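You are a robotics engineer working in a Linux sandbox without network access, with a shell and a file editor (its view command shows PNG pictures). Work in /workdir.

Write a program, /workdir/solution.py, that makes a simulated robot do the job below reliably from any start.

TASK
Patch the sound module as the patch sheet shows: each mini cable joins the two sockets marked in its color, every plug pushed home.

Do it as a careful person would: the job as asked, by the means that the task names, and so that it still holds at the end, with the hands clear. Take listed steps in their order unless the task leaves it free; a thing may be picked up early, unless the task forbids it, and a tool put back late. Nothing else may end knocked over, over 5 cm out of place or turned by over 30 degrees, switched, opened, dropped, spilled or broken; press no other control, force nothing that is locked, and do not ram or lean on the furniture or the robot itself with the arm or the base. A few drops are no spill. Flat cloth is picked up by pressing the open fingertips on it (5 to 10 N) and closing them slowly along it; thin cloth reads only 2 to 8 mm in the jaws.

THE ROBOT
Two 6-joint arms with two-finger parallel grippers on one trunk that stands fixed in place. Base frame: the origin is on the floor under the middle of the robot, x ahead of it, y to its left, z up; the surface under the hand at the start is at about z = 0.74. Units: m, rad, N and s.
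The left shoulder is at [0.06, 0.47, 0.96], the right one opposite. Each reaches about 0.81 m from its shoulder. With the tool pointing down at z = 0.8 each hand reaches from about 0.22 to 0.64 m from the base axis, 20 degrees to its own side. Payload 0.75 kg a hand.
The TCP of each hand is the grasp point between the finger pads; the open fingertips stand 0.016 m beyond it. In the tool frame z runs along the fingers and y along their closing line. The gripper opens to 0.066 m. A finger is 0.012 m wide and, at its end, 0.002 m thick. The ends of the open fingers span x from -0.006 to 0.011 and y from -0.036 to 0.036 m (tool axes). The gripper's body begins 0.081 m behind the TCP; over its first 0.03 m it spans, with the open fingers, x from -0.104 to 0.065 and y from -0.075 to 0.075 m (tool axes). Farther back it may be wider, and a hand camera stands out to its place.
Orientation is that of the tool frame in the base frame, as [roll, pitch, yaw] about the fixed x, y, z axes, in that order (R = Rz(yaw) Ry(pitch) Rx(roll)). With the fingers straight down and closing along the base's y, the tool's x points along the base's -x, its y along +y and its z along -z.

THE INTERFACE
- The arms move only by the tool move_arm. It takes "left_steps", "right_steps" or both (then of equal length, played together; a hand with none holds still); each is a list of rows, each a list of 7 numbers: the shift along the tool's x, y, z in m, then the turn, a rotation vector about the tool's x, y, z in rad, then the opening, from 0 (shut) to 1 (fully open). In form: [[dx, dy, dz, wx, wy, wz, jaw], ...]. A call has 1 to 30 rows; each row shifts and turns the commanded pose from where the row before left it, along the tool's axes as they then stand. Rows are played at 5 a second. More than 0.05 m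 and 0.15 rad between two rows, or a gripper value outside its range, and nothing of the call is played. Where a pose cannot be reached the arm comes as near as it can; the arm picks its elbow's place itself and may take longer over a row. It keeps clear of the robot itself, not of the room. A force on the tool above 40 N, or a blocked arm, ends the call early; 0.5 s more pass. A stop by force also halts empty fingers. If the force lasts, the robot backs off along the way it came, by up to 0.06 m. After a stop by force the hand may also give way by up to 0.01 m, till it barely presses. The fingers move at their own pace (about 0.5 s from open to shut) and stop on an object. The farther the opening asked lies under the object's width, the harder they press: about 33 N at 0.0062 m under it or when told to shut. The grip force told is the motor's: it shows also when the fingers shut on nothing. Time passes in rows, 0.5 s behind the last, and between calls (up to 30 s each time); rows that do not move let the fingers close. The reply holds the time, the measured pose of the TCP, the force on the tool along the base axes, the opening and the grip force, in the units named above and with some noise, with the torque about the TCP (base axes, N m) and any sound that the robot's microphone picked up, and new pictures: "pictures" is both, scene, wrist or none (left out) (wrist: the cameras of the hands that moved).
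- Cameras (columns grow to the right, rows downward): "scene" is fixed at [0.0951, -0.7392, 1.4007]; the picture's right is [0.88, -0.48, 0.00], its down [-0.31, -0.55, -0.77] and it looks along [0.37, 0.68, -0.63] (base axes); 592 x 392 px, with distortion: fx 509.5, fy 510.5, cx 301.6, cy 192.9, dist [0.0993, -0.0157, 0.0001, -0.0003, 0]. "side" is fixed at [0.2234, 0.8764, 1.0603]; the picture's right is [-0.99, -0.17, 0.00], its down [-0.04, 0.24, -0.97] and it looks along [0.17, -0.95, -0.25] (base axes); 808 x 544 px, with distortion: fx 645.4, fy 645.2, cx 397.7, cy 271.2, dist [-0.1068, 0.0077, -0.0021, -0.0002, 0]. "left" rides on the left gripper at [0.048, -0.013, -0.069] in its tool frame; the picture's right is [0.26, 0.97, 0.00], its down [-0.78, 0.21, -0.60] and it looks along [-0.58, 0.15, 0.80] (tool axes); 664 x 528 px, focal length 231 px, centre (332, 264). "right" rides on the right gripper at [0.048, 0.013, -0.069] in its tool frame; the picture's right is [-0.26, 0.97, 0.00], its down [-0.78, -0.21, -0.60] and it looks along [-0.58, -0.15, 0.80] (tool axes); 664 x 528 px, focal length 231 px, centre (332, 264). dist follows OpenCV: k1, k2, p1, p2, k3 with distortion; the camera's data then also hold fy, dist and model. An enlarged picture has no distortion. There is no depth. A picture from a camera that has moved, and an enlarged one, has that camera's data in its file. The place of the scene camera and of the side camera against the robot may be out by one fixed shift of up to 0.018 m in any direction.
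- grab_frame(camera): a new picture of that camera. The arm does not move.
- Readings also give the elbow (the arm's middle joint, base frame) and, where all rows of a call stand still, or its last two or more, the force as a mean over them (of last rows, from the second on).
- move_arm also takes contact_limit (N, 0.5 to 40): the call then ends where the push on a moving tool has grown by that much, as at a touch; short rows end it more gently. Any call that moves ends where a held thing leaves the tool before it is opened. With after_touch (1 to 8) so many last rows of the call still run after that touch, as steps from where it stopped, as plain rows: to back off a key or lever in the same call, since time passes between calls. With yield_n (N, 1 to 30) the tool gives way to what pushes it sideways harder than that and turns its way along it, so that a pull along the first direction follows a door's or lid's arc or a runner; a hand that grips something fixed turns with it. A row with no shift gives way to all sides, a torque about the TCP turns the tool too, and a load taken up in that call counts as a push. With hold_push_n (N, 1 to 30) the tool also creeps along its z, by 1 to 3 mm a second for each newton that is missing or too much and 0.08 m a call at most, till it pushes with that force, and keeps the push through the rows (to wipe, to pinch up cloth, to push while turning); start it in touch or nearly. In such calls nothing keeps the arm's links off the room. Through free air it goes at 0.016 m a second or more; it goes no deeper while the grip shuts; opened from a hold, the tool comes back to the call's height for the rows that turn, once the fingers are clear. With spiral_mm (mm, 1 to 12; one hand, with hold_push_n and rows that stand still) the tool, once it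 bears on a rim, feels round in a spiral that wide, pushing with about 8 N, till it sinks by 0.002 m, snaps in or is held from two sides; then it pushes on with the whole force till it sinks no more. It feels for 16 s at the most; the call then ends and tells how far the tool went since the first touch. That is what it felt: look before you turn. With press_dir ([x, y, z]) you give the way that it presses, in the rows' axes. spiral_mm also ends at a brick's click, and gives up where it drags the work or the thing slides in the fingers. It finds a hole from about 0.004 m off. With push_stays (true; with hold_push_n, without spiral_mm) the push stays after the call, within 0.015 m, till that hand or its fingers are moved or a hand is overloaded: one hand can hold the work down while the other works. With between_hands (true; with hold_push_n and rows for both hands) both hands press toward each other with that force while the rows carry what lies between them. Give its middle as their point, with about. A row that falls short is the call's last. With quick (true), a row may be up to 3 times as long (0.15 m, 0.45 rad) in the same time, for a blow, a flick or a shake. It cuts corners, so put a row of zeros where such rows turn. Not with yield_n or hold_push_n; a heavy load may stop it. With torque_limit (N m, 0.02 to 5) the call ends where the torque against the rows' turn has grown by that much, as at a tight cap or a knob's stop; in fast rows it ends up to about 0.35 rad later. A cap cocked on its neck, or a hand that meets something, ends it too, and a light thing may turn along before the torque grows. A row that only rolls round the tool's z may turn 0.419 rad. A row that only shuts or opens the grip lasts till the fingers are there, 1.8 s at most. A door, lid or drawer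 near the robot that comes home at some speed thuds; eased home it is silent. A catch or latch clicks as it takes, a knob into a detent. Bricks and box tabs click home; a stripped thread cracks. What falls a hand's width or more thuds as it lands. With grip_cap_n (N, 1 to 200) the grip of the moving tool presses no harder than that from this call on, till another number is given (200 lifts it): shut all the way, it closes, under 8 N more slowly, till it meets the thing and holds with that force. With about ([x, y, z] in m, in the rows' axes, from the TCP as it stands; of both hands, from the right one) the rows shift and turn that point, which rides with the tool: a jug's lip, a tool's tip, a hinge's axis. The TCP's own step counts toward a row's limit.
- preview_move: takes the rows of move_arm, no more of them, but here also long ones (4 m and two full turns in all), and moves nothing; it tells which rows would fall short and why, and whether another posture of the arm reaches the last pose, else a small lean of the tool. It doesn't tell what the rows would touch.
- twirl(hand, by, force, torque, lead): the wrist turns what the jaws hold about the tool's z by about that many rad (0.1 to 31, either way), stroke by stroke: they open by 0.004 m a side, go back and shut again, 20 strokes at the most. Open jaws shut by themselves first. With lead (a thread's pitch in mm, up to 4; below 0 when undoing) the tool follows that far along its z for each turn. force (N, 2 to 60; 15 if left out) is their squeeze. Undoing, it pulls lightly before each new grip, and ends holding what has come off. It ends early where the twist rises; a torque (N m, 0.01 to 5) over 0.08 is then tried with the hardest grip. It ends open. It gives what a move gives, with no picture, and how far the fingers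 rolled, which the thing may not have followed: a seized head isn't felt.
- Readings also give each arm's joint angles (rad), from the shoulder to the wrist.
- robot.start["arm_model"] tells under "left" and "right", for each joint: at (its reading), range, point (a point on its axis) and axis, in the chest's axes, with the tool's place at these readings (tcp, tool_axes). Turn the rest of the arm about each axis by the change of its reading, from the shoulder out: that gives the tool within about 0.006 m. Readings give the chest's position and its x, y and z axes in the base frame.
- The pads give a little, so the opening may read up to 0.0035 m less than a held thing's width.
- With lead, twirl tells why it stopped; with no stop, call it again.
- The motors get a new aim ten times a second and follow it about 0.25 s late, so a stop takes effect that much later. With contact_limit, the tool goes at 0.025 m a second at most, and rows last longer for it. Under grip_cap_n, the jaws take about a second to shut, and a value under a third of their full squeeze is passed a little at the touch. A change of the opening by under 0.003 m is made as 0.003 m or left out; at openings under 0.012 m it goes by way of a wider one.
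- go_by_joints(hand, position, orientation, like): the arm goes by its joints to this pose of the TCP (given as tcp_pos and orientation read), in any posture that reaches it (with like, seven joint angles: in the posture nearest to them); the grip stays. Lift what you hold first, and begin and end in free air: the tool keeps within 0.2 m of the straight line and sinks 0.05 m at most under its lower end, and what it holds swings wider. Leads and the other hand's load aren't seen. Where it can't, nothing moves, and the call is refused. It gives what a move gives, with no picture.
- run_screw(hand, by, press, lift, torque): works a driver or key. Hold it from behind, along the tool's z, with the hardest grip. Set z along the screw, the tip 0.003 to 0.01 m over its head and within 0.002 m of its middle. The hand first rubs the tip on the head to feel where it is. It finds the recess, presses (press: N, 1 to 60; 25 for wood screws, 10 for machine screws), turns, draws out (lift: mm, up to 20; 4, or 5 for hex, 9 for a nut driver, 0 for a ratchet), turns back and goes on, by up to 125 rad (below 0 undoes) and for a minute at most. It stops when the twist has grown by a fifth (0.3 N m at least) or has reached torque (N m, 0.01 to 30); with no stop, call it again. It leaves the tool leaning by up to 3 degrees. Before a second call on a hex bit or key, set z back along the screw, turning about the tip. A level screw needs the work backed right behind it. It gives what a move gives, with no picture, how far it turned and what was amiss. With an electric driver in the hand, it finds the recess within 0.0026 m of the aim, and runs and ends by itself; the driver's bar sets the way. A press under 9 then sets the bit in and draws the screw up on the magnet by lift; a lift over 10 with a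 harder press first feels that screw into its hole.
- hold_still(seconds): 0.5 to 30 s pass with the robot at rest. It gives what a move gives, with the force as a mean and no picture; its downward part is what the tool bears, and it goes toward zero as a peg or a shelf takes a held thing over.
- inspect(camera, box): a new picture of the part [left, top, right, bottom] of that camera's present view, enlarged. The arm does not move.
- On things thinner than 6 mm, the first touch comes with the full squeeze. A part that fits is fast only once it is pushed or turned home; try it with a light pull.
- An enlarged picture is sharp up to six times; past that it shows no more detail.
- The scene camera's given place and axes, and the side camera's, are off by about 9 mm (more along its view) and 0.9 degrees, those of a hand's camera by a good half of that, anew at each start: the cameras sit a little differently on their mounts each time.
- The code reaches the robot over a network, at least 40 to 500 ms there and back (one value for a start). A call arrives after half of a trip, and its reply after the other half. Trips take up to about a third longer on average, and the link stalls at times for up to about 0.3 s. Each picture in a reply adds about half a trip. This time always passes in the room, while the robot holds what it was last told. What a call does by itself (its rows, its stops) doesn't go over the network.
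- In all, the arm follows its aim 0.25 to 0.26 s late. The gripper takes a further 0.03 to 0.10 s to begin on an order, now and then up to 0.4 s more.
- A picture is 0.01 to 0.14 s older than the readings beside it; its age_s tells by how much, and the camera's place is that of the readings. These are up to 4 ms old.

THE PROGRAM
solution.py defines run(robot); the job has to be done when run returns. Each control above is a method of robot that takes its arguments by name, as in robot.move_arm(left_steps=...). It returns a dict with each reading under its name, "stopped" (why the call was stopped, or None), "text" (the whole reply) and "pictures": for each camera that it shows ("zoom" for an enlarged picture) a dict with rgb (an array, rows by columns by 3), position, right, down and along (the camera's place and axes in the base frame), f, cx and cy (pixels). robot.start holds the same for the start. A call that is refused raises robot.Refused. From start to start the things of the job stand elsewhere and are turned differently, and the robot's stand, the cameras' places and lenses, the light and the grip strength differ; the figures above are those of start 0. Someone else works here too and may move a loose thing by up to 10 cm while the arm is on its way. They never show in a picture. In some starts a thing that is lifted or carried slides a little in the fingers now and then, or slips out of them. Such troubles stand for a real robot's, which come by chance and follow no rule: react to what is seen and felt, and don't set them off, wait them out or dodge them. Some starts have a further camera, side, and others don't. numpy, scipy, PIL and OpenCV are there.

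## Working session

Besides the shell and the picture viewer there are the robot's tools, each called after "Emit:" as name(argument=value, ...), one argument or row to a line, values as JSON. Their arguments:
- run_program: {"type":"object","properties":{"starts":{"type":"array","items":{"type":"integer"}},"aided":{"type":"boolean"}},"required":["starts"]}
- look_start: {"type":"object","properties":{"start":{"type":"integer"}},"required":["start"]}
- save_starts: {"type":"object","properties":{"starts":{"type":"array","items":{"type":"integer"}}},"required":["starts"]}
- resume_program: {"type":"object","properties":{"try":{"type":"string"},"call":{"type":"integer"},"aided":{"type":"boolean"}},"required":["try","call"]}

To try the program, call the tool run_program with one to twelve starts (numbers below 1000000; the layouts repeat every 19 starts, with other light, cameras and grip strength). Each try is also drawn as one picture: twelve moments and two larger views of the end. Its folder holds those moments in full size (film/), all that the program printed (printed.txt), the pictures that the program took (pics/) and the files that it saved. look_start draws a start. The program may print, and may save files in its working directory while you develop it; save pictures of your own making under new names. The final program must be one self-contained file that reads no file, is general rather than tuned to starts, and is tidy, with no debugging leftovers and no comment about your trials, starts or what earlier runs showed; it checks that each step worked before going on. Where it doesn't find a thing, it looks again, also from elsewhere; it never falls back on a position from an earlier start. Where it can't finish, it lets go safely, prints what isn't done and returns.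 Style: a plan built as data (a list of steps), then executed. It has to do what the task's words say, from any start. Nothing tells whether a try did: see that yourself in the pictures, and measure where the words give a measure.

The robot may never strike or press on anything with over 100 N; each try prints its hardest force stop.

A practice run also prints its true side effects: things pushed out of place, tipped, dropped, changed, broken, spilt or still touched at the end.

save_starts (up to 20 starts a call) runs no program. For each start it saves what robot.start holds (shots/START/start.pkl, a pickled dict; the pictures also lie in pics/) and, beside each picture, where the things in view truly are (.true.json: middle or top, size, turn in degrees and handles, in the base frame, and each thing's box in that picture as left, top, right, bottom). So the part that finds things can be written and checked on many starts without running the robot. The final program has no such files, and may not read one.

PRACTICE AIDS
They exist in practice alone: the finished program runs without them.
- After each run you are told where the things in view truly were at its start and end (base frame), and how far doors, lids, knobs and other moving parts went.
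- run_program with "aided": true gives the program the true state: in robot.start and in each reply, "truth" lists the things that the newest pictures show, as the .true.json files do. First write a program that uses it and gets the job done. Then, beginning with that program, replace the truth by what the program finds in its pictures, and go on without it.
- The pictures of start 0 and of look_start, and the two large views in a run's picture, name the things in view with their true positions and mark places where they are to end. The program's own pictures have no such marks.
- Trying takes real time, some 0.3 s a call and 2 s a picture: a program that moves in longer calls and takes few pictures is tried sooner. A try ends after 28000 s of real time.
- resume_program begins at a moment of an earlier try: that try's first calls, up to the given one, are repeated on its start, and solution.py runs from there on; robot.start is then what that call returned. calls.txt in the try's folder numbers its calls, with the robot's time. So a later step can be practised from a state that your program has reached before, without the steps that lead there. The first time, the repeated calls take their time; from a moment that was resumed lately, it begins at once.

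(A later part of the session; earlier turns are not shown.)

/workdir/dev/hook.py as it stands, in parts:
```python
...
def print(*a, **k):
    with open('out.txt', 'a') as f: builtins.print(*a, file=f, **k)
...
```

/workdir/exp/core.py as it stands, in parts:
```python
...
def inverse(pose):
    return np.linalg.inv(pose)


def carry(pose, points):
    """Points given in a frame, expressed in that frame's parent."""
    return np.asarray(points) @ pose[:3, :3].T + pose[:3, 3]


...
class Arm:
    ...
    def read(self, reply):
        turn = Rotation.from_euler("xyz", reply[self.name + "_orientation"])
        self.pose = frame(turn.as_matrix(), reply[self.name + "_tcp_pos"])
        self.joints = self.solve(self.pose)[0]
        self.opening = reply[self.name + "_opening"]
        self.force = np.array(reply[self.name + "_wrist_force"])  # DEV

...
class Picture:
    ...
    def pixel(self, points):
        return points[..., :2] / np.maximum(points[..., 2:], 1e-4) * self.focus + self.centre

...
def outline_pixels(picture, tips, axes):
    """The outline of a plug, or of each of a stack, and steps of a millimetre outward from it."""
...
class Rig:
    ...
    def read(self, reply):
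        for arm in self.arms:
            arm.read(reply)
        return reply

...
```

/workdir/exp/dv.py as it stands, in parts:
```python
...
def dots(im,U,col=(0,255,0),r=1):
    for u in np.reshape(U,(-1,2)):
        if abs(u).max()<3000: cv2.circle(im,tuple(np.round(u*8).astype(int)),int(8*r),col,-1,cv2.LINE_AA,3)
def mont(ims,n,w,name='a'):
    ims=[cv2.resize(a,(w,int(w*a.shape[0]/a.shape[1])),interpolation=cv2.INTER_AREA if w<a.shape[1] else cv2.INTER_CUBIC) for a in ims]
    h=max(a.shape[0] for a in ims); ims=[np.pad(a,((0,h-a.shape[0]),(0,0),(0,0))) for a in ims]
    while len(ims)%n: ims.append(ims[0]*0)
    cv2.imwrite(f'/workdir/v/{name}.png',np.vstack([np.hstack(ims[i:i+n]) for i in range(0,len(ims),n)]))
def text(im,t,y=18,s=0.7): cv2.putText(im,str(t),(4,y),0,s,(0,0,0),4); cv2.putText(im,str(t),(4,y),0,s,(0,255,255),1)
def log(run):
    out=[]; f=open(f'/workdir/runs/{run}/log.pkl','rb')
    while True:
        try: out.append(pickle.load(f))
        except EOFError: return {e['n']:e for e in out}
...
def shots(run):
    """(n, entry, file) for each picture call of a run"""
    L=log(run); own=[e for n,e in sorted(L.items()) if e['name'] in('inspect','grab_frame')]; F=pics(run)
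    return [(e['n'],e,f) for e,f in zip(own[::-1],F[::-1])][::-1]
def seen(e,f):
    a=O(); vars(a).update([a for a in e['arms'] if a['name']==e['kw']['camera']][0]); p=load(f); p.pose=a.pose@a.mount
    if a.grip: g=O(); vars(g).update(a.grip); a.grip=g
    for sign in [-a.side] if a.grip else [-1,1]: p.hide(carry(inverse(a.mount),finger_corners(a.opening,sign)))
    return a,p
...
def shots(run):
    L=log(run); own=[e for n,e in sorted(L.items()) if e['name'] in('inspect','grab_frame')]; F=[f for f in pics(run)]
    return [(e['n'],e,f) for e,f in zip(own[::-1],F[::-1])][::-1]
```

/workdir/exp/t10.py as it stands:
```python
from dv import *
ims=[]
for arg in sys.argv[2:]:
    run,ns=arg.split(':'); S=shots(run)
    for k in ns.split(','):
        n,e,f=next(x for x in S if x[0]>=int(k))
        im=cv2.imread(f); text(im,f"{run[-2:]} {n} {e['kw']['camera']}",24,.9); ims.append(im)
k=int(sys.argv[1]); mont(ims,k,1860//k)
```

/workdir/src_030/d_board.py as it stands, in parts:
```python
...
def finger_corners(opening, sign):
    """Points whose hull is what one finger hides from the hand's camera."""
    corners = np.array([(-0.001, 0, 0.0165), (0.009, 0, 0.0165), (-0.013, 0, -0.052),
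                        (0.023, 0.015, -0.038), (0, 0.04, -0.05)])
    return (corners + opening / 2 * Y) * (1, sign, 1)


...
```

View /workdir/v/a.png

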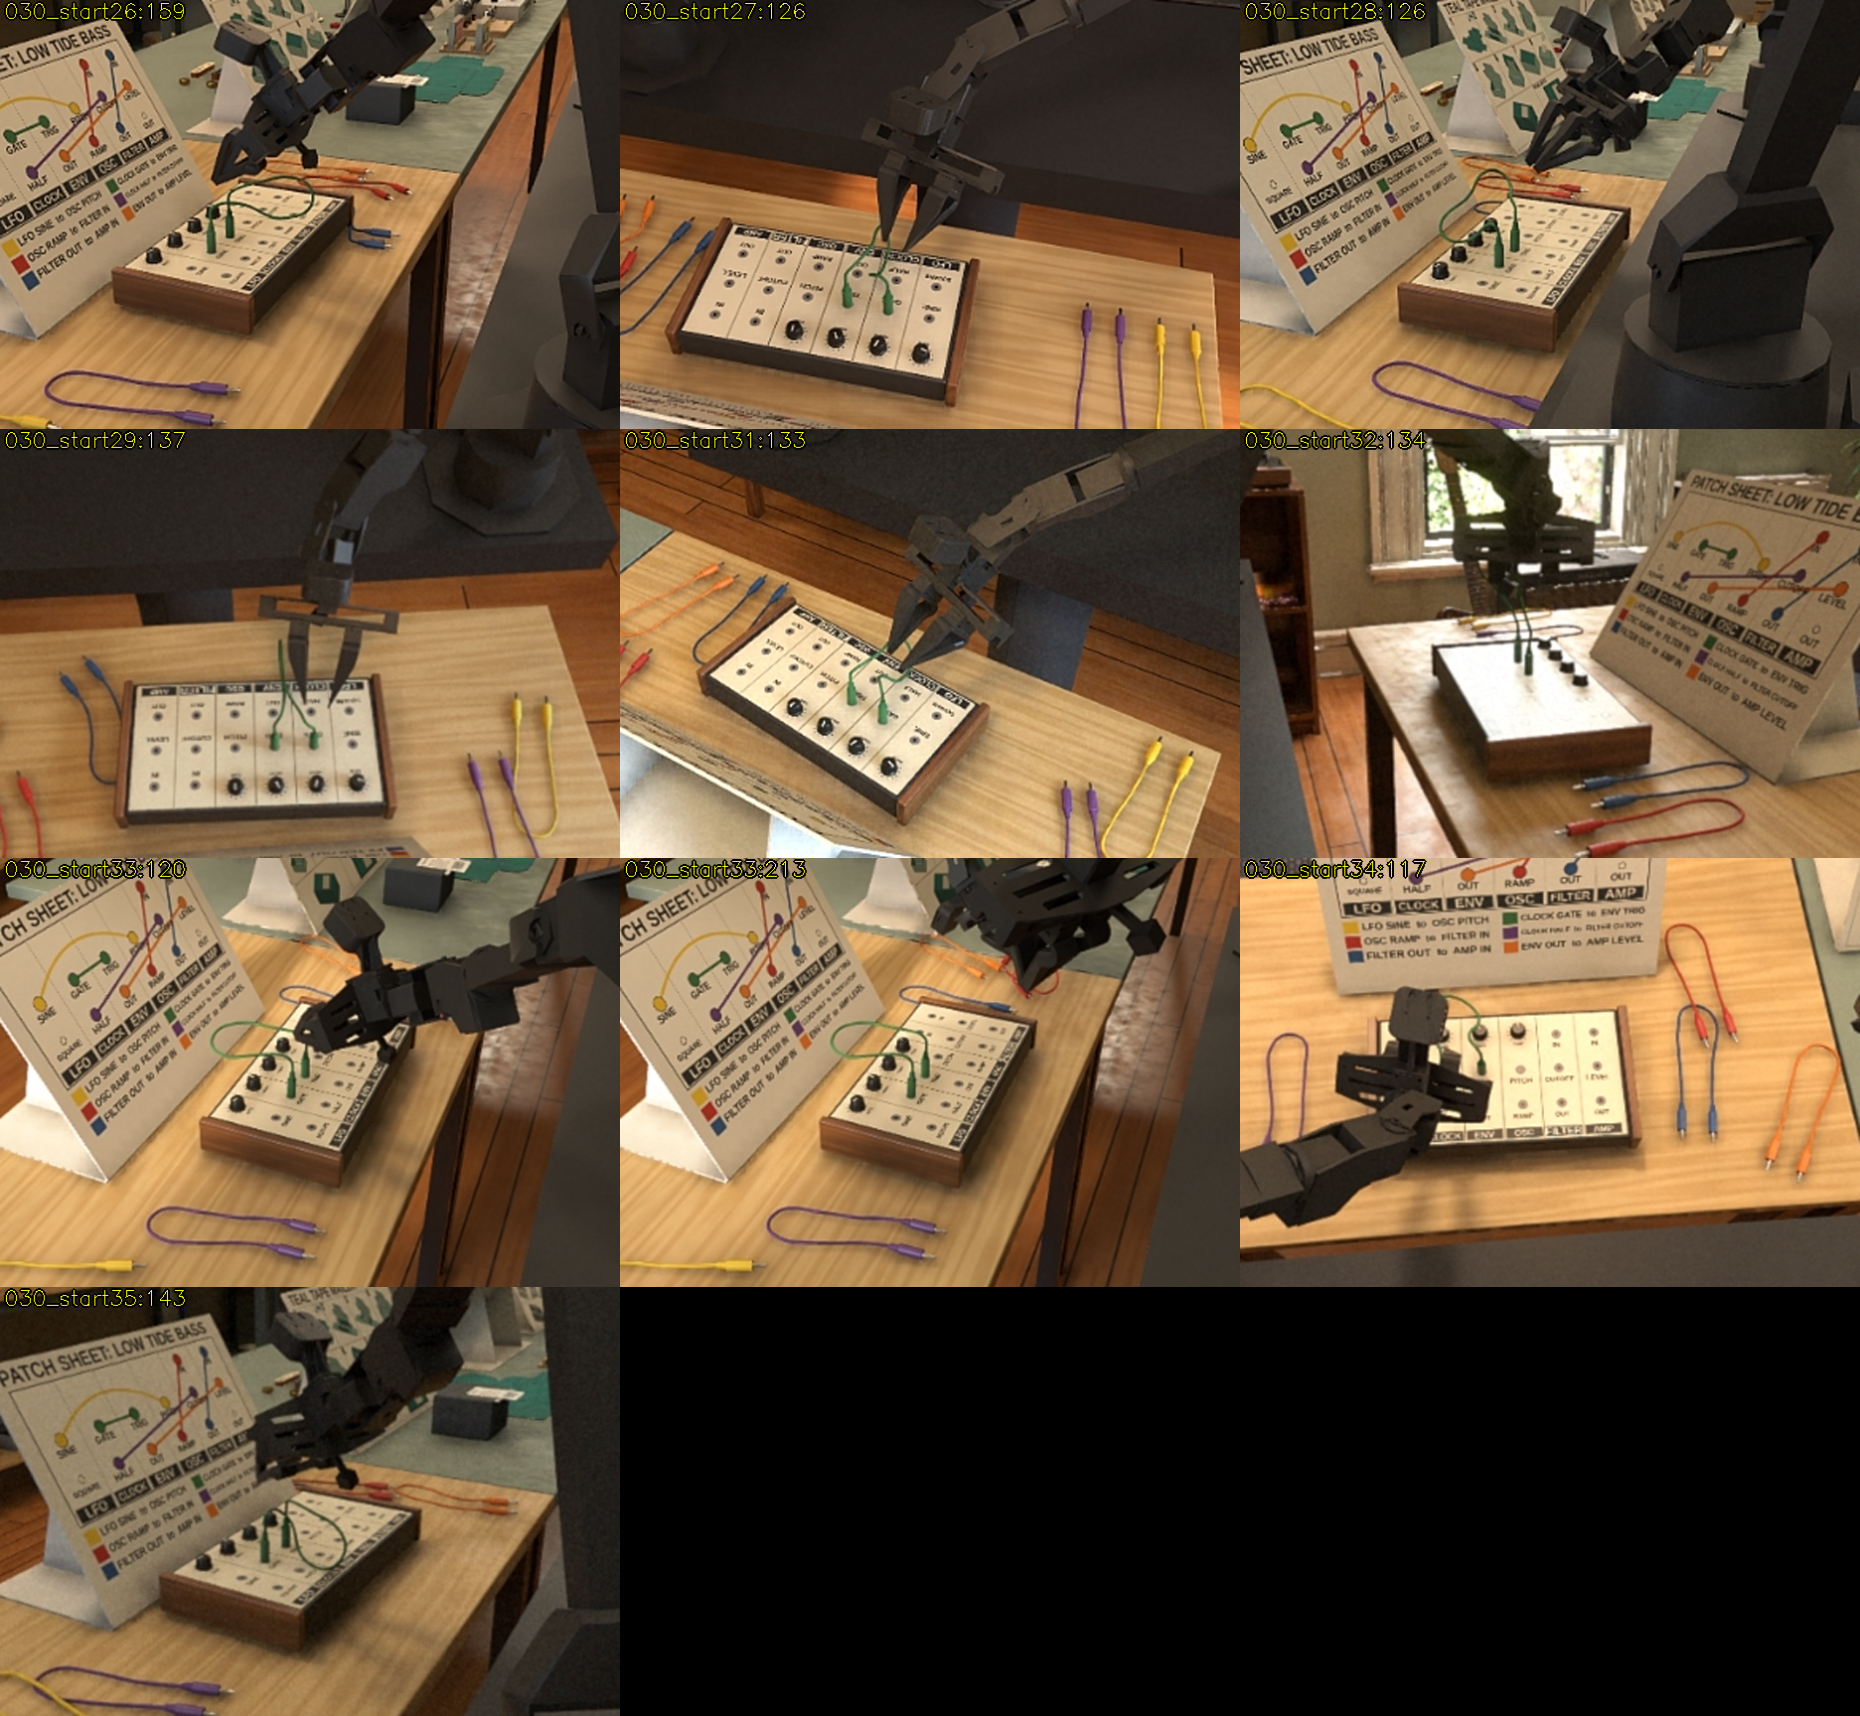

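```bash
cd /workdir && cat > exp/t71.py <<'E'
import re,glob,sys
for f in sorted(glob.glob('/workdir/runs/%s_start*/out.txt'%sys.argv[1])):
    L=open(f).read().split('\n'); 
    for i,l in enumerate(L):
        if 'take_hanging' in l and l.startswith('['): who=l.split()[-1]; swap='spread' in L[i+1]
        if l.startswith('   approach'): ap=' '.join(l.split()[1:3])
        if l.startswith('   shut') and L[i-1].startswith('   home') and L[i+1].startswith('   grip'):
            print(f.split('/')[3][-2:],who[0],'S' if swap else ' ',ap.ljust(8),re.sub(' +',' ',L[i-1].split(']')[0][8:]).ljust(18),l.split()[1].ljust(7),re.sub(' +',' ',L[i+1][8:]))
E
python3 exp/t71.py 030 | sort -k3,3 -s; cd exp; python3 t10.py 4 030_start32:26,32 030_start29:25,30 030_start34:20,26 030_start28:26,48
```

```text
24 r   -10 28   [-0.2 1.2 1.       0.0095  1.21 back 34.6 depth 10.2 [53.2 9.3]
26 r   -10 28   [-0.1 0.8 -2.      0.0094  1.33 back 31.0 depth 10.8 [51.7 9.2]
28 l   -10 28   [ 2.1 -0.3 -0.4    0.0082  1.11 back 37.8 depth 15.0 [50.3 3.6]
30 r   -10 35   [-1.5 1.3 -2.3     0.008   1.03 back 35.9 depth 14.9 [50.1 6.7]
34 r   -10 28   [-0.8 -0.3 -1.2    0.0096  1.15 back 28.4 depth 10.6 [48.2 6.9]
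28 r   -20 21   [-3.7 -4.9 -1.4    0.0097  0.98 back 27.7 depth 5.6 [47.3 -0.3]
33 r   -20 28   [2.2 2.2 0.9       0.0077  1.03 back 35.4 depth 15.6 [57.9 -2.8]
25 r   0 28     [ 1.1 0.5 -1.3     0.0091  1.15 back 34.0 depth 14.2 [50.8 9. ]
26 l   0 35     [ 0.3 -0.4 -0.9    0.0096  1.3 back 34.1 depth 10.4 [47.9 4.6]
27 r   0 28     [ 0.6 -1.3 -0.6    0.0077  1.09 back 33.4 depth 15.9 [51.6 5.8]
27 l   0 28     [ 1.2 -1.6 0.8     0.0093  1.26 back 38.2 depth 13.6 [47.6 9.7]
29 l   0 28     [-0. -0.5 -2.1     0.0067  1.15 back 28.6 depth 12.0 [52.1 1.8]
31 r   0 28     [ 1.2 -1.1 1.4     0.0091  1.23 back 35.6 depth 13.7 [49.5 9.1]
31 l   0 28     [ 0.9 1.5 -0.6     0.0072  1.25 back 37.5 depth 17.6 [54.3 0.4]
32 r   0 28     [-2.7 -1.1 0.8     0.0095  1.22 back 33.3 depth 12.7 [43.2 6.8]
32 l   0 35     [ 1.4 0.5 -2.6     0.0061  0.75 back 34.1 depth 20.8 [45.8 4.4]
33 l   0 28     [-0.5 0.8 -0.9     0.0086  1.26 back 36.1 depth 12.6 [49.1 6.6]
34 l   0 28     [ 1. 0.8 -2.2      0.009   1.31 back 32.6 depth 11.5 [52.4 4.3]
35 r   0 28     [0.5 0.5 0.4       0.0092  1.25 back 33.5 depth 12.2 [50.8 5.2]
35 l   0 28     [ 0. 3.4 -3.       0.0095  1.25 back 31.6 depth 12.6 [50.7 7. ]
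29 r   20 -14   [ 1. -0.8 -0.7     0.0096  1.26 back 30.9 depth 12.1 [47.4 -5.7]
24 l S 20 -28   [1.7 3. 1.3        0.0095  1.09 back 35.5 depth 12.4 [ 50.8 -13.3]
25 l S 30 -21   [ 0.6 -1.2 0.5     0.0096  1.09 back 33.5 depth 12.3 [46.7 -9.3]
27 l S -40 14   [0.7 0.2 0.1       0.0096  1.03 back 34.8 depth 13.1 [47. 6.3]
27 r S 30 -14   [ 0.4 -1. 0.5      0.0093  1.17 back 33.9 depth 13.0 [43.9 -1.4]
28 r S 30 -14   [-0.2 -1.9 -0.6    0.0096  1.08 back 30.3 depth 10.7 [47.2 -0.9]
29 l S -20 7    [ 1.8 -0.3 -0.4    0.0062  0.67 back 32.4 depth 20.1 [51.5 1.8]
30 l S 30 -21   [-1.5 -1.3 1.4     0.0099  0.98 back 25.7 depth 7.4 [57.2 3.2]
31 l S -20 28   [-0.2 3. 0.6       0.0099  1.34 back 31.0 depth 9.6 [50.7 5.2]
31 r S -10 28   [-0.9 -1.7 -1.8    0.0091  1.08 back 30.5 depth 11.7 [48.3 2.5]
32 r S -20 21   [0.6 1.2 2.3       0.0094  1.27 back 35.4 depth 10.6 [47.7 0.6]
33 l S 20 -28   [ 1. 0.4 -0.7      0.0093  1.05 back 29.4 depth 11.0 [52.7 -9.1]
33 r S -20 28   [0.2 0.6 0.4       0.0096  1.31 back 32.3 depth 10.1 [49.1 9.1]
34 l S 30 -21   [-1.9 -2.2 1.7     0.0093  1.11 back 32.7 depth 8.5 [42.8 -3.4]
34 r S -30 21   [ 0.7 0. -0.6      0.0096  1.23 back 33.6 depth 11.7 [47. 7.2]
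35 l S -30 21   [0.3 2.6 2.1       0.0095  1.26 back 33.3 depth 10.2 [46.3 -2.5]
35 r S -30 28   [ 0.3 -1.5 -1.1    0.0097  1.19 back 30.5 depth 10.7 [52.2 7.4]
```

View /workdir/v/a.png

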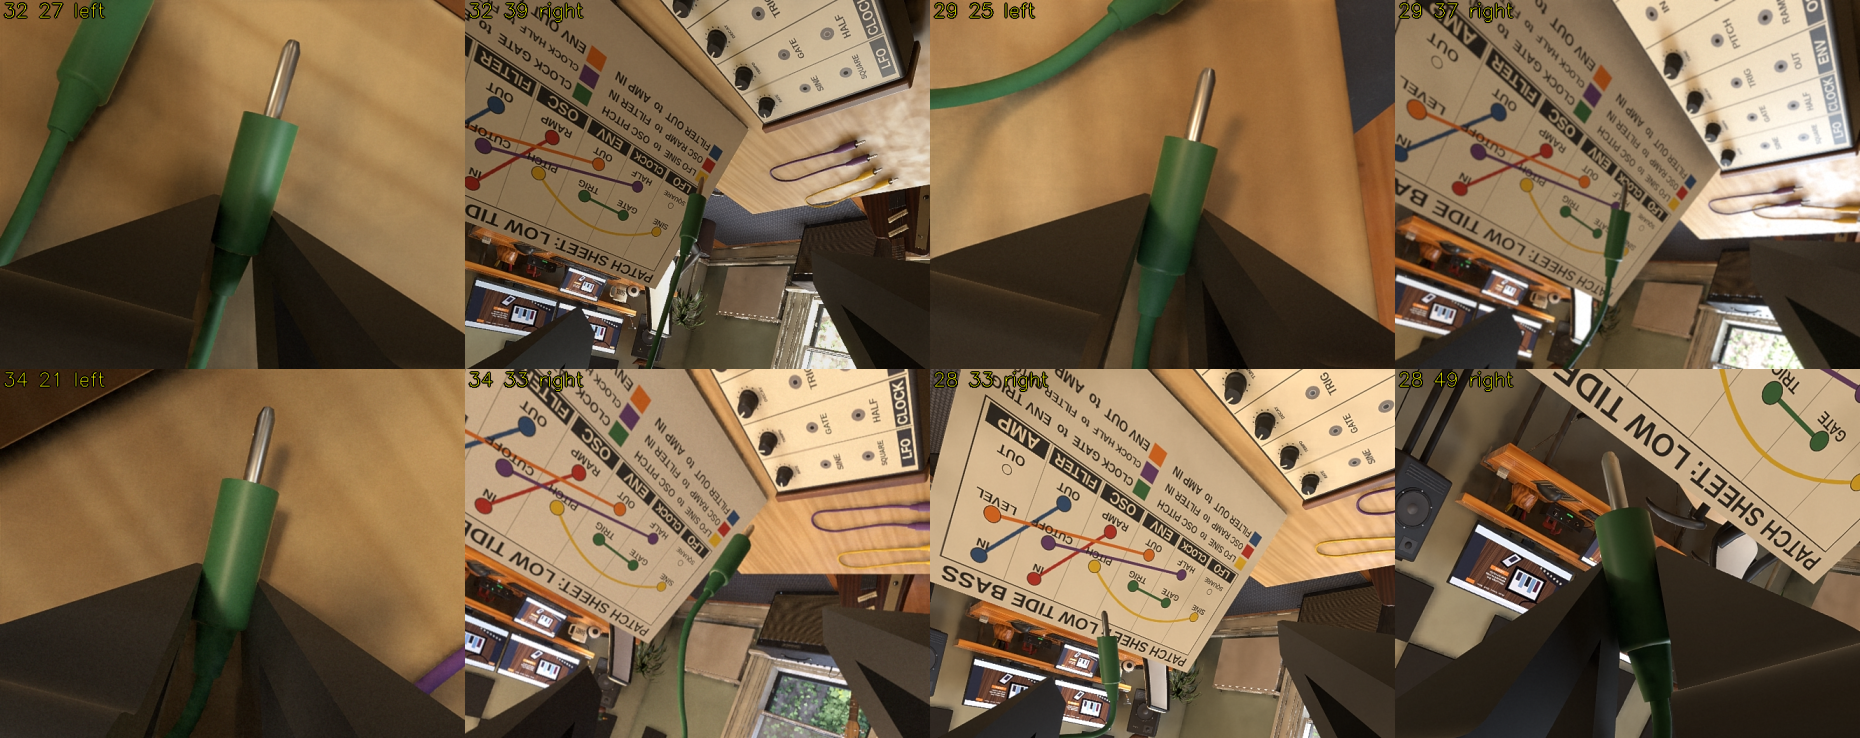

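```bash
cd /workdir && cat src/e_plug.py src/c_picture.py
```

```text
# --------------------------------------------------------------------- plugs
# A plug's frame has its origin at the pin's tip and its z along the pin, away from the cable.

PIN, BARREL_END, PLUG_END = 0.014, 0.040, 0.050
PIN_RADIUS, BARREL_RADIUS = 0.00175, 0.0055
PLUG_MIDDLE = 0.027


def plug_frame(point, axis, back=0.0):
    """The frame of a plug whose axis passes through point, so far back from its tip."""
    return frame(aligning(Z, axis), point + back * axis)


def on_axis(plug, back):
    return plug[:3, 3] - np.multiply.outer(back, plug[:3, 2])


def near_rim(plug, eye):
    """The point of the barrel's front rim that is nearest to the eye."""
    middle = on_axis(plug, PIN)
    return middle + BARREL_RADIUS * np.cross(plug[:3, 2], unit(np.cross(eye - middle, plug[:3, 2])))


def plug_radius(back):
    return np.interp(back, (0, 0.0025, PIN, PIN + 1e-6, BARREL_END, BARREL_END + 1e-6, PLUG_END, PLUG_END + 1e-6),
                     (0.001, PIN_RADIUS, PIN_RADIUS, BARREL_RADIUS, BARREL_RADIUS, 0.0045, 0.0028, PIN_RADIUS))


# Points of a plug's outline: how far back they lie, their angle round the axis from its near side, which way is
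# outward (aside, ahead), and whether the plug's colour ends there.
BACKS, ROUND, ASIDE, AHEAD, COLOURED = np.transpose(
    [(back, sign * angle * DEG, sign * aside, ahead, coloured) for backs, angles, aside, ahead, coloured in (
        ([PIN + 2e-6], [25, 45, 62], 0, 1, 1),  # the front rim, against what is behind it
        ([PIN + 2e-6], [25, 45, 62], 0, 1, 0),  # its near arc, where the front face shows
        ([*np.linspace(0.0155, 0.0385, 9), 0.042, 0.045, 0.048], [90], 1, 0, 1),  # barrel and cone
        ([BARREL_END], [20, 45, 70], 0, -1, 0),  # the rear rim
        ([0.0035, 0.0065, 0.0095], [90], 1, 0, 0),  # the pin
        ([0.0012], [90], 1, 0.3, 0), ([0], [15, 45], 0, 1, 0))  # its tip
     for back in backs for angle in angles for sign in (-1, 1)])
RADII = plug_radius(BACKS)
WITHIN = np.r_[6:12, 6:len(BACKS)]  # the points within which the colour is looked for: the front face may be dark


def outline_pixels(picture, tips, axes):
    """The outline of a plug, or of each of a stack, and steps of a millimetre outward from it."""
    tips, axes = tips[..., None, :], axes[..., None, :]
    side = unit(np.cross(axes, tips))
    near, middles = np.cross(axes, side), tips - BACKS[:, None] * axes
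    far_arc = (AHEAD == 1) & ((COLOURED > 0) | (BACKS == 0)) & ((middles * axes).sum(-1) < 0)
    nearness = np.where(ASIDE, (RADII / abs((tips * near).sum(-1))).clip(0, 1), np.cos(ROUND) * np.where(far_arc, -1, 1))
    points = middles + RADII[:, None] * (np.sin(ROUND)[:, None] * side + nearness[..., None] * near)
    seen = picture.pixel(points)
    outward = unit(picture.pixel(points + 0.001 * (ASIDE[:, None] * side + AHEAD[:, None] * axes)) - seen)
    return seen, outward * 0.001 * picture.focus / length(middles)[..., None]


def contrast(picture, pixels, steps):
    """How unlike the picture is a step before and a step behind each pixel."""
    before, behind = sample(picture.smooth, pixels - steps), sample(picture.smooth, pixels + steps)
    return np.sqrt(2 * abs(before - behind).sum(-1) / (before + behind).sum(-1)).clip(0, 0.8)


def plug_merits(picture, likeness, tips, axes):
    """How well each of a stack of plugs agrees with the picture's edges and colours; about 1 for a true one."""
    seen, outward = outline_pixels(picture, tips, axes)
    pixel = 1 / np.median(length(outward))
    edges = sum(contrast(picture, seen, step * outward) for step in (max(0.12, 0.6 * pixel), max(0.4, 1.2 * pixel)))
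    gate = sample(likeness, seen - 2 * outward)[..., WITHIN] - sample(likeness, seen + 1.2 * outward)
    merits = np.where(COLOURED, 0.7 * gate + edges * (0.4 + 0.55 * gate.clip(0)), 0.65 * edges)
    return np.where(picture.shows(seen) & picture.clear(seen), merits, 0.4 + 0.45 * COLOURED).mean(-1)


def varied(plug, shifts, tilts):
    """Tips and axes of a plug whose middle is shifted and whose axis is tilted by these vectors."""
    axes = unit(plug[:3, 2] + tilts)
    return on_axis(plug, PLUG_MIDDLE) + shifts + PLUG_MIDDLE * axes, axes


def search_plug(picture, likeness, plug, ranges):
    """The plug near a guess that agrees best with the picture, found by differential evolution, and its merit.

    ranges are three vectors by which the guess may be shifted and two by which it may be tilted.
    """
    def placed(tries):
        return varied(plug, tries[..., :3] @ ranges[:3], tries[..., 3:] @ ranges[3:])

    def merits(tries):
        return plug_merits(picture, likeness, *placed(tries)) - 0.03 * length(tries) ** 2

    chance, crowd = np.random.default_rng(0), 100
    tries = chance.uniform(-1, 1, (8 * crowd, 5))
    scores = merits(tries)
    tries, scores = tries[np.argsort(-scores)[:crowd]], np.sort(scores)[::-1][:crowd]
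    for _ in range(36):
        a, b, leader = chance.integers([[crowd], [crowd], [crowd // 6]], size=(3, crowd))
        rivals = tries + chance.uniform(0.3, 0.9, (crowd, 1)) * (tries[np.argsort(-scores)[leader]] - tries + tries[a] - tries[b])
        rival_scores = merits(rivals)
        tries, scores = np.where((rival_scores > scores)[:, None], rivals, tries), np.maximum(rival_scores, scores)
    return plug_frame(*placed(tries[scores.argmax()])), scores.max()


def find_tip(picture, plug):
    """The pixel of the middle of the pin's tip, from its chamfered outline; None unless that is plain to see."""
    axis, side = plug[:3, 2], unit(np.cross(plug[:3, 2], plug[:3, 3]))
    near = np.cross(axis, side)
    backs, signs = combinations(np.array([0.0004, 0.001, 0.0016, 0.0022, 0.003]), (-1, 1))
    points = np.vstack([on_axis(plug, backs) + np.outer(signs * plug_radius(backs), side),
                        plug[:3, 3] + np.outer((-0.0005, 0, 0.0005), side) + 0.0009 * np.sign(plug[:3, 3] @ axis) * near])
    steps = 0.0003 * np.vstack([np.outer(signs, side) + 0.3 * axis, [axis] * 3])
    onward, aside = np.linspace(-0.0016, 0.0016, 17), np.linspace(-0.0008, 0.0008, 9)
    points = points + np.outer(onward, axis)[:, None, None] + np.outer(aside, side)[:, None]
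    scores = contrast(picture, picture.pixel(points), picture.pixel(points + steps) - picture.pixel(points)).clip(0, 0.6).mean(2)
    (onward,), (strength,) = peaks(scores.max(1)[None], onward)
    (aside,), _ = peaks(scores.max(0)[None], aside)
    seen = picture.pixel(plug[:3, 3] + onward * axis + aside * side)
    return seen if strength > 0.35 and abs(onward) < 0.0013 and picture.shows(seen, 3) else None


def refined(picture, plug, whole):
    """A plug that is nearly right, pulled onto the edges nearest to its outline; whole means that its tip shows."""
    def placed(step):
        return varied(plug, 0.0015 * step[:3], 0.03 * plug[:3, :2] @ step[3:])

    step, offsets = np.zeros(5), np.linspace(-1, 1, 21)
    for _ in range(2):
        seen, outward = outline_pixels(picture, *placed(step))
        scale, outward = length(outward).mean(), unit(outward)
        span, noise = max(0.6 * scale, 2), 0.25 + 0.05 * scale
        lines = seen[:, None] + outward[:, None] * span * offsets[:, None]
        offset, strength = peaks(contrast(picture, lines, outward[:, None] * max(0.05 * scale, 0.7)) * (1 - 0.3 * offsets ** 2), offsets)
        found = seen + outward * (offset * span)[:, None]
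        usable = picture.shows(seen, 3) & picture.clear(seen) & (strength > 0.15) & (BACKS > (0.002 if whole else 0.008))
        tip = find_tip(picture, plug_frame(*placed(step))) if whole and scale > 2 else None

        def misses(step):
            across = ((outline_pixels(picture, *placed(step))[0] - found) * outward).sum(1)
            return np.r_[across / noise, (0, 0) if tip is None else (picture.pixel(placed(step)[0]) - tip) / noise, step]

        for width in (4, 2.5, 1.5):
            miss = misses(step)
            slopes = np.transpose([100 * (misses(step + nudge) - miss) for nudge in np.eye(5) / 100])
            pull = slopes.T * np.r_[usable * (0.12 + 0.18 * COLOURED) / (1 + (miss[:-7] / width) ** 2) ** 2, 0.6, 0.6, np.ones(5)]
            step = step - np.linalg.solve(pull @ slopes, pull @ miss)
    refined.last = tip  # DEV
    return plug_frame(*placed(step))


def fit_plug(picture, likeness, plug, ranges, whole=True):
    """A plug's frame in the camera and its merit, searched for around a guess. Deep shade may be of any colour."""
    shade = 0.5 * np.clip((45 - picture.level) / 20, 0, 1)
    soft = blur(np.maximum(likeness, shade), 0.0005 * picture.focus / length(plug[:3, 3]))
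    plug, merit = search_plug(picture, soft, plug, ranges)
    fit_plug.rough = plug  # DEV
    return refined(picture, plug, whole), merit


def view_ranges(plug, depth, tilt):
    """Search ranges for a plug whose place in the picture is known better than its depth and its tilt."""
    sight = unit(on_axis(plug, PLUG_MIDDLE))
    side = unit(np.cross(plug[:3, 2], sight))
    return np.array([0.003 * side, 0.007 * np.cross(side, sight), depth * sight, 0.25 * side, tilt * np.cross(side, plug[:3, 2])])


@functools.cache
def plug_template(angle, cell):
    """Weights that reward a plug's colour on its body and punish it around; centred on its middle."""
    half = int(0.034 / cell) + 1
    x, y = (np.indices((6 * half + 3,) * 2) - (3 * half + 1)) * cell / 3
    back = PLUG_MIDDLE - x * np.cos(angle) - y * np.sin(angle)
    aside = abs(y * np.cos(angle) - x * np.sin(angle))
    body = (back > PIN) & (back < 0.058) & (aside < plug_radius(back))
    around = (back > 0.005) & (back < 0.058) & (aside < 0.0095) & ((back < PIN - 0.001) | (aside > plug_radius(back) + 0.001))
    weights = (body / body.sum() - around / around.sum()).astype(np.float32)
    return 9 * cv2.resize(weights, (2 * half + 1,) * 2, interpolation=cv2.INTER_AREA)


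def spot_plugs(picture, likeness, plane, spread, swing, scales):
    """Rough frames of plug-shaped patches in a plane, the likeliest first.

    They lie within spread of the plane's origin and point within swing of its x.
    """
    cell = 0.0014
    axis = np.arange(-spread - 0.035, spread + 0.035, cell)
    x, y = np.meshgrid(axis, axis, indexing="ij")
    points = carry(plane, np.stack([x, y, 0 * x], -1))
    pixels = picture.pixel(points)
    soft = blur(likeness, max(0.3, 0.4 * cell * picture.focus / length(plane[:3, 3])))
    flat = sample(soft, pixels) * picture.shows(pixels) * (np.hypot(x, y) < spread + 0.035)
    rows, columns = np.nonzero(blur(flat, 2) > 0.55)
    if not len(rows):
        return []
    window = np.s_[max(0, rows.min() - 25):rows.max() + 25, max(0, columns.min() - 25):columns.max() + 25]
    flat, points = flat[window], points[window]
    angles = np.arange(-swing, swing + 0.01, 12 * DEG)
    kinds = list(itertools.product(angles, scales))
    scores = np.array([cv2.filter2D(flat, -1, plug_template(angle, cell / scale)) for angle, scale in kinds])
    best = scores.max(0)
    tops = np.argwhere((best == cv2.dilate(best, np.ones((13, 13)))) & (best > 0.33))
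    plugs = []
    for i, j in tops[np.argsort(-best[tuple(tops.T)])[:4]]:
        angle, scale = kinds[scores[:, i, j].argmax()]
        plugs.append(plug_frame(points[i, j] / scale, plane[:3, :3] @ about(Z, angle)[:, 0], PLUG_MIDDLE))
    return plugs


# ------------------------------------------------------------------ pictures

# Colours as (log red/green, log blue/green).
COLOURS = {"green": (-0.29, -0.42), "yellow": (0.28, -1.12), "red": (1.0, -0.26),
           "purple": (0.38, 0.35), "blue": (-0.15, 0.19), "orange": (0.7, -0.9)}
BACKGROUND = [(0.04, -0.05), (0.12, -0.22), (0.26, -0.48), (0.38, -0.62), (0.47, -0.5), (0.3, -0.25), (0, -0.25)]


def sample(image, pixels):
    """The image's values at pixel positions of any array shape."""
    shape = pixels.shape[:-1]
    grid = np.clip(pixels, -1e4, 1e4).astype(np.float32).reshape(-1, shape[-1], 2)
    values = cv2.remap(image, grid[..., 0], grid[..., 1], cv2.INTER_LINEAR, borderMode=cv2.BORDER_REPLICATE)
    return values.reshape(shape + image.shape[2:])


def blur(image, sigma):
    return cv2.GaussianBlur(image.astype(np.float32), (0, 0), sigma)


def peaks(scores, offsets):
    """For each row of scores: the offset of its peak, between samples, and the peak's height."""
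    k = np.clip(scores.argmax(1), 1, len(offsets) - 2)
    before, top, after = (scores[np.arange(len(k)), k + i] for i in (-1, 0, 1))
    part = np.clip(0.5 * (before - after) / np.minimum(before - 2 * top + after, -1e-9), -1, 1)
    return offsets[k] + part * (offsets[1] - offsets[0]), top


def colour_tables():
    """For each colour, a table from chroma (50 cells a unit, 0 in the middle) to likeness, 0 to 1."""
    chroma = np.stack(np.meshgrid(*[np.arange(-100, 101) / 50] * 2), -1)[:, :, None]
    gaps = {name: length(chroma - np.outer((0.8, 1, 1.2), colour)).min(2) for name, colour in COLOURS.items()}
    background = length(chroma - BACKGROUND).min(2)
    rivals = {name: np.min([background] + [gaps[other] for other in gaps if other != name], 0) for name in gaps}
    return {name: np.clip(0.5 + 1.1 * (rivals[name] - gaps[name]) / (rivals[name] + gaps[name]), 0, 1).astype(np.float32)
            for name in gaps}


COLOUR_TABLES = colour_tables()


class Picture:
    """A hand camera's picture, with its pinhole model and its pose in the base frame."""

    def __init__(self, data):
        self.rgb, self.focus = data["rgb"], data["f"]
        self.centre = np.array([data["cx"], data["cy"]]) - 0.5
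        self.size = np.array(self.rgb.shape[1::-1])
        axes = Rotation.from_matrix(np.transpose([data["right"], data["down"], data["along"]]))
        self.pose = frame(axes.as_matrix(), data["position"])
        self.smooth = blur(self.rgb, 0.8) + 12
        self.level = 0.5 * (self.smooth.min(2) + self.smooth.mean(2))
        self.hidden = np.zeros(self.level.shape, np.uint8)

    def pixel(self, points):
        return points[..., :2] / np.maximum(points[..., 2:], 1e-4) * self.focus + self.centre

    def ray(self, pixels):
        slope = (pixels - self.centre) / self.focus
        return unit(np.concatenate([slope, np.ones_like(slope[..., :1])], -1))

    def slope(self, points, across):
        """How far points move across the picture, in given directions, per metre of their shift."""
        depth = points[:, 2:]
        return np.c_[across, -(across * points[:, :2]).sum(1, keepdims=True) / depth] * self.focus / depth

    def shows(self, pixels, border=1):
        return ((pixels >= border) & (pixels <= self.size - 1 - border)).all(-1)

    def hide(self, corners):
        """Mark what lies behind the hull of these points as hidden."""
        cv2.fillConvexPoly(self.hidden, cv2.convexHull(self.pixel(corners).round().astype(np.int32)), 1)

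    def clear(self, pixels):
        return sample(self.hidden, pixels) == 0

    def likeness(self, colour):
        """How much each pixel looks like this colour, from 0 to 1."""
        chroma = np.log(self.smooth[..., ::2] / self.smooth[..., 1:2])
        return sample(COLOUR_TABLES[colour], 100 + 50 * chroma)
```

```bash
cd /workdir/exp && cat > t72.py <<'E'
from dv import *
ims=[]
for arg in sys.argv[2:]:
    run,ns=arg.split(':'); S=shots(run); L=log(run)
    for k in ns.split(','):
        n,e,f=next(x for x in S if x[0]>=int(k))
        a,p=seen(e,f); after=[x for x in L[n+1]['arms'] if x['name']==a.name][0]['grip']['plug']
        im=cv2.imread(f); c=inverse(a.mount)@after
        dots(im,outline_pixels(p,c[:3,3],c[:3,2])[0],(0,0,255),2)
        for s in(-1,1): dots(im,p.pixel(carry(inverse(a.mount),finger_corners(a.opening,s))),(255,255,0),3)
        print(run,n,a.mount[:3,3],a.opening,p.focus)
        text(im,f"{run[-2:]} {n}",24,.9); ims.append(im)
k=int(sys.argv[1]); mont(ims,k,1860//k)
E
python3 t72.py 3 030_start32:26,32 030_start29:25 030_start34:20 030_start28:26 030_start33:26; grep -n "def find_mount" -A42 ../src/d_board.py ../src/h_survey.py | cut -d- -f3- | head -70;  grep -n "def finger_corners" -A8 ../src/*.py | cut -d- -f3-
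```

```text
030_start32 27 [ 0.0451 -0.0106 -0.0622] 0.01 630.7
../src/d_board.py:183:def find_mount(picture, mount, opening):
    """The camera's true pose in the tool frame, from where it sees the open fingertips; or None."""
    edges = np.vstack([finger_edges(opening, sign) for sign in (-1, 1)])
    tool = inverse(mount)
    across = 3 * edge_pixels(picture, tool, edges)[1]
    shifts = np.transpose(combinations(*[np.linspace(-0.012, 0.012, 19)] * 3))
    pixels = picture.pixel(carry(tool, edges[:, :3]) + shifts[:, None])
    contrast = np.log(sample(picture.level, pixels + across) / sample(picture.level, pixels - across))
    best = shift(shifts[contrast.clip(-0.5, 0.7).sum(1).argmax()]) @ tool
    pose, _, rate = fit_edges(picture, best, edges, (0.002, 0.001, 0.001), (1e4,) * 3 + (5e3,) * 3, tool)
    return inverse(pose) if rate > 0.7 else None

../src/d_board.py:176:def finger_corners(opening, sign):
    """Points whose hull is what one finger hides from the hand's camera."""
    corners = np.array([(-0.001, 0, 0.0165), (0.009, 0, 0.0165), (-0.013, 0, -0.052),
                        (0.023, 0.015, -0.038), (0, 0.04, -0.05)])
    return (corners + opening / 2 * Y) * (1, sign, 1)


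def find_mount(picture, mount, opening):
    """The camera's true pose in the tool frame, from where it sees the open fingertips; or None."""Traceback (most recent call last):
  File "/workdir/exp/t72.py", line 7, in <module>
    a,p=seen(e,f); after=[x for x in L[n+1]['arms'] if x['name']==a.name][0]['grip']['plug']
                         ~~~~~~~~~~~~~~~~~~~~~~~~~~~~~~~~~~~~~~~~~~~~~~~~~~~~~~~~~~~^^^^^^^^
TypeError: 'NoneType' object is not subscriptable
```

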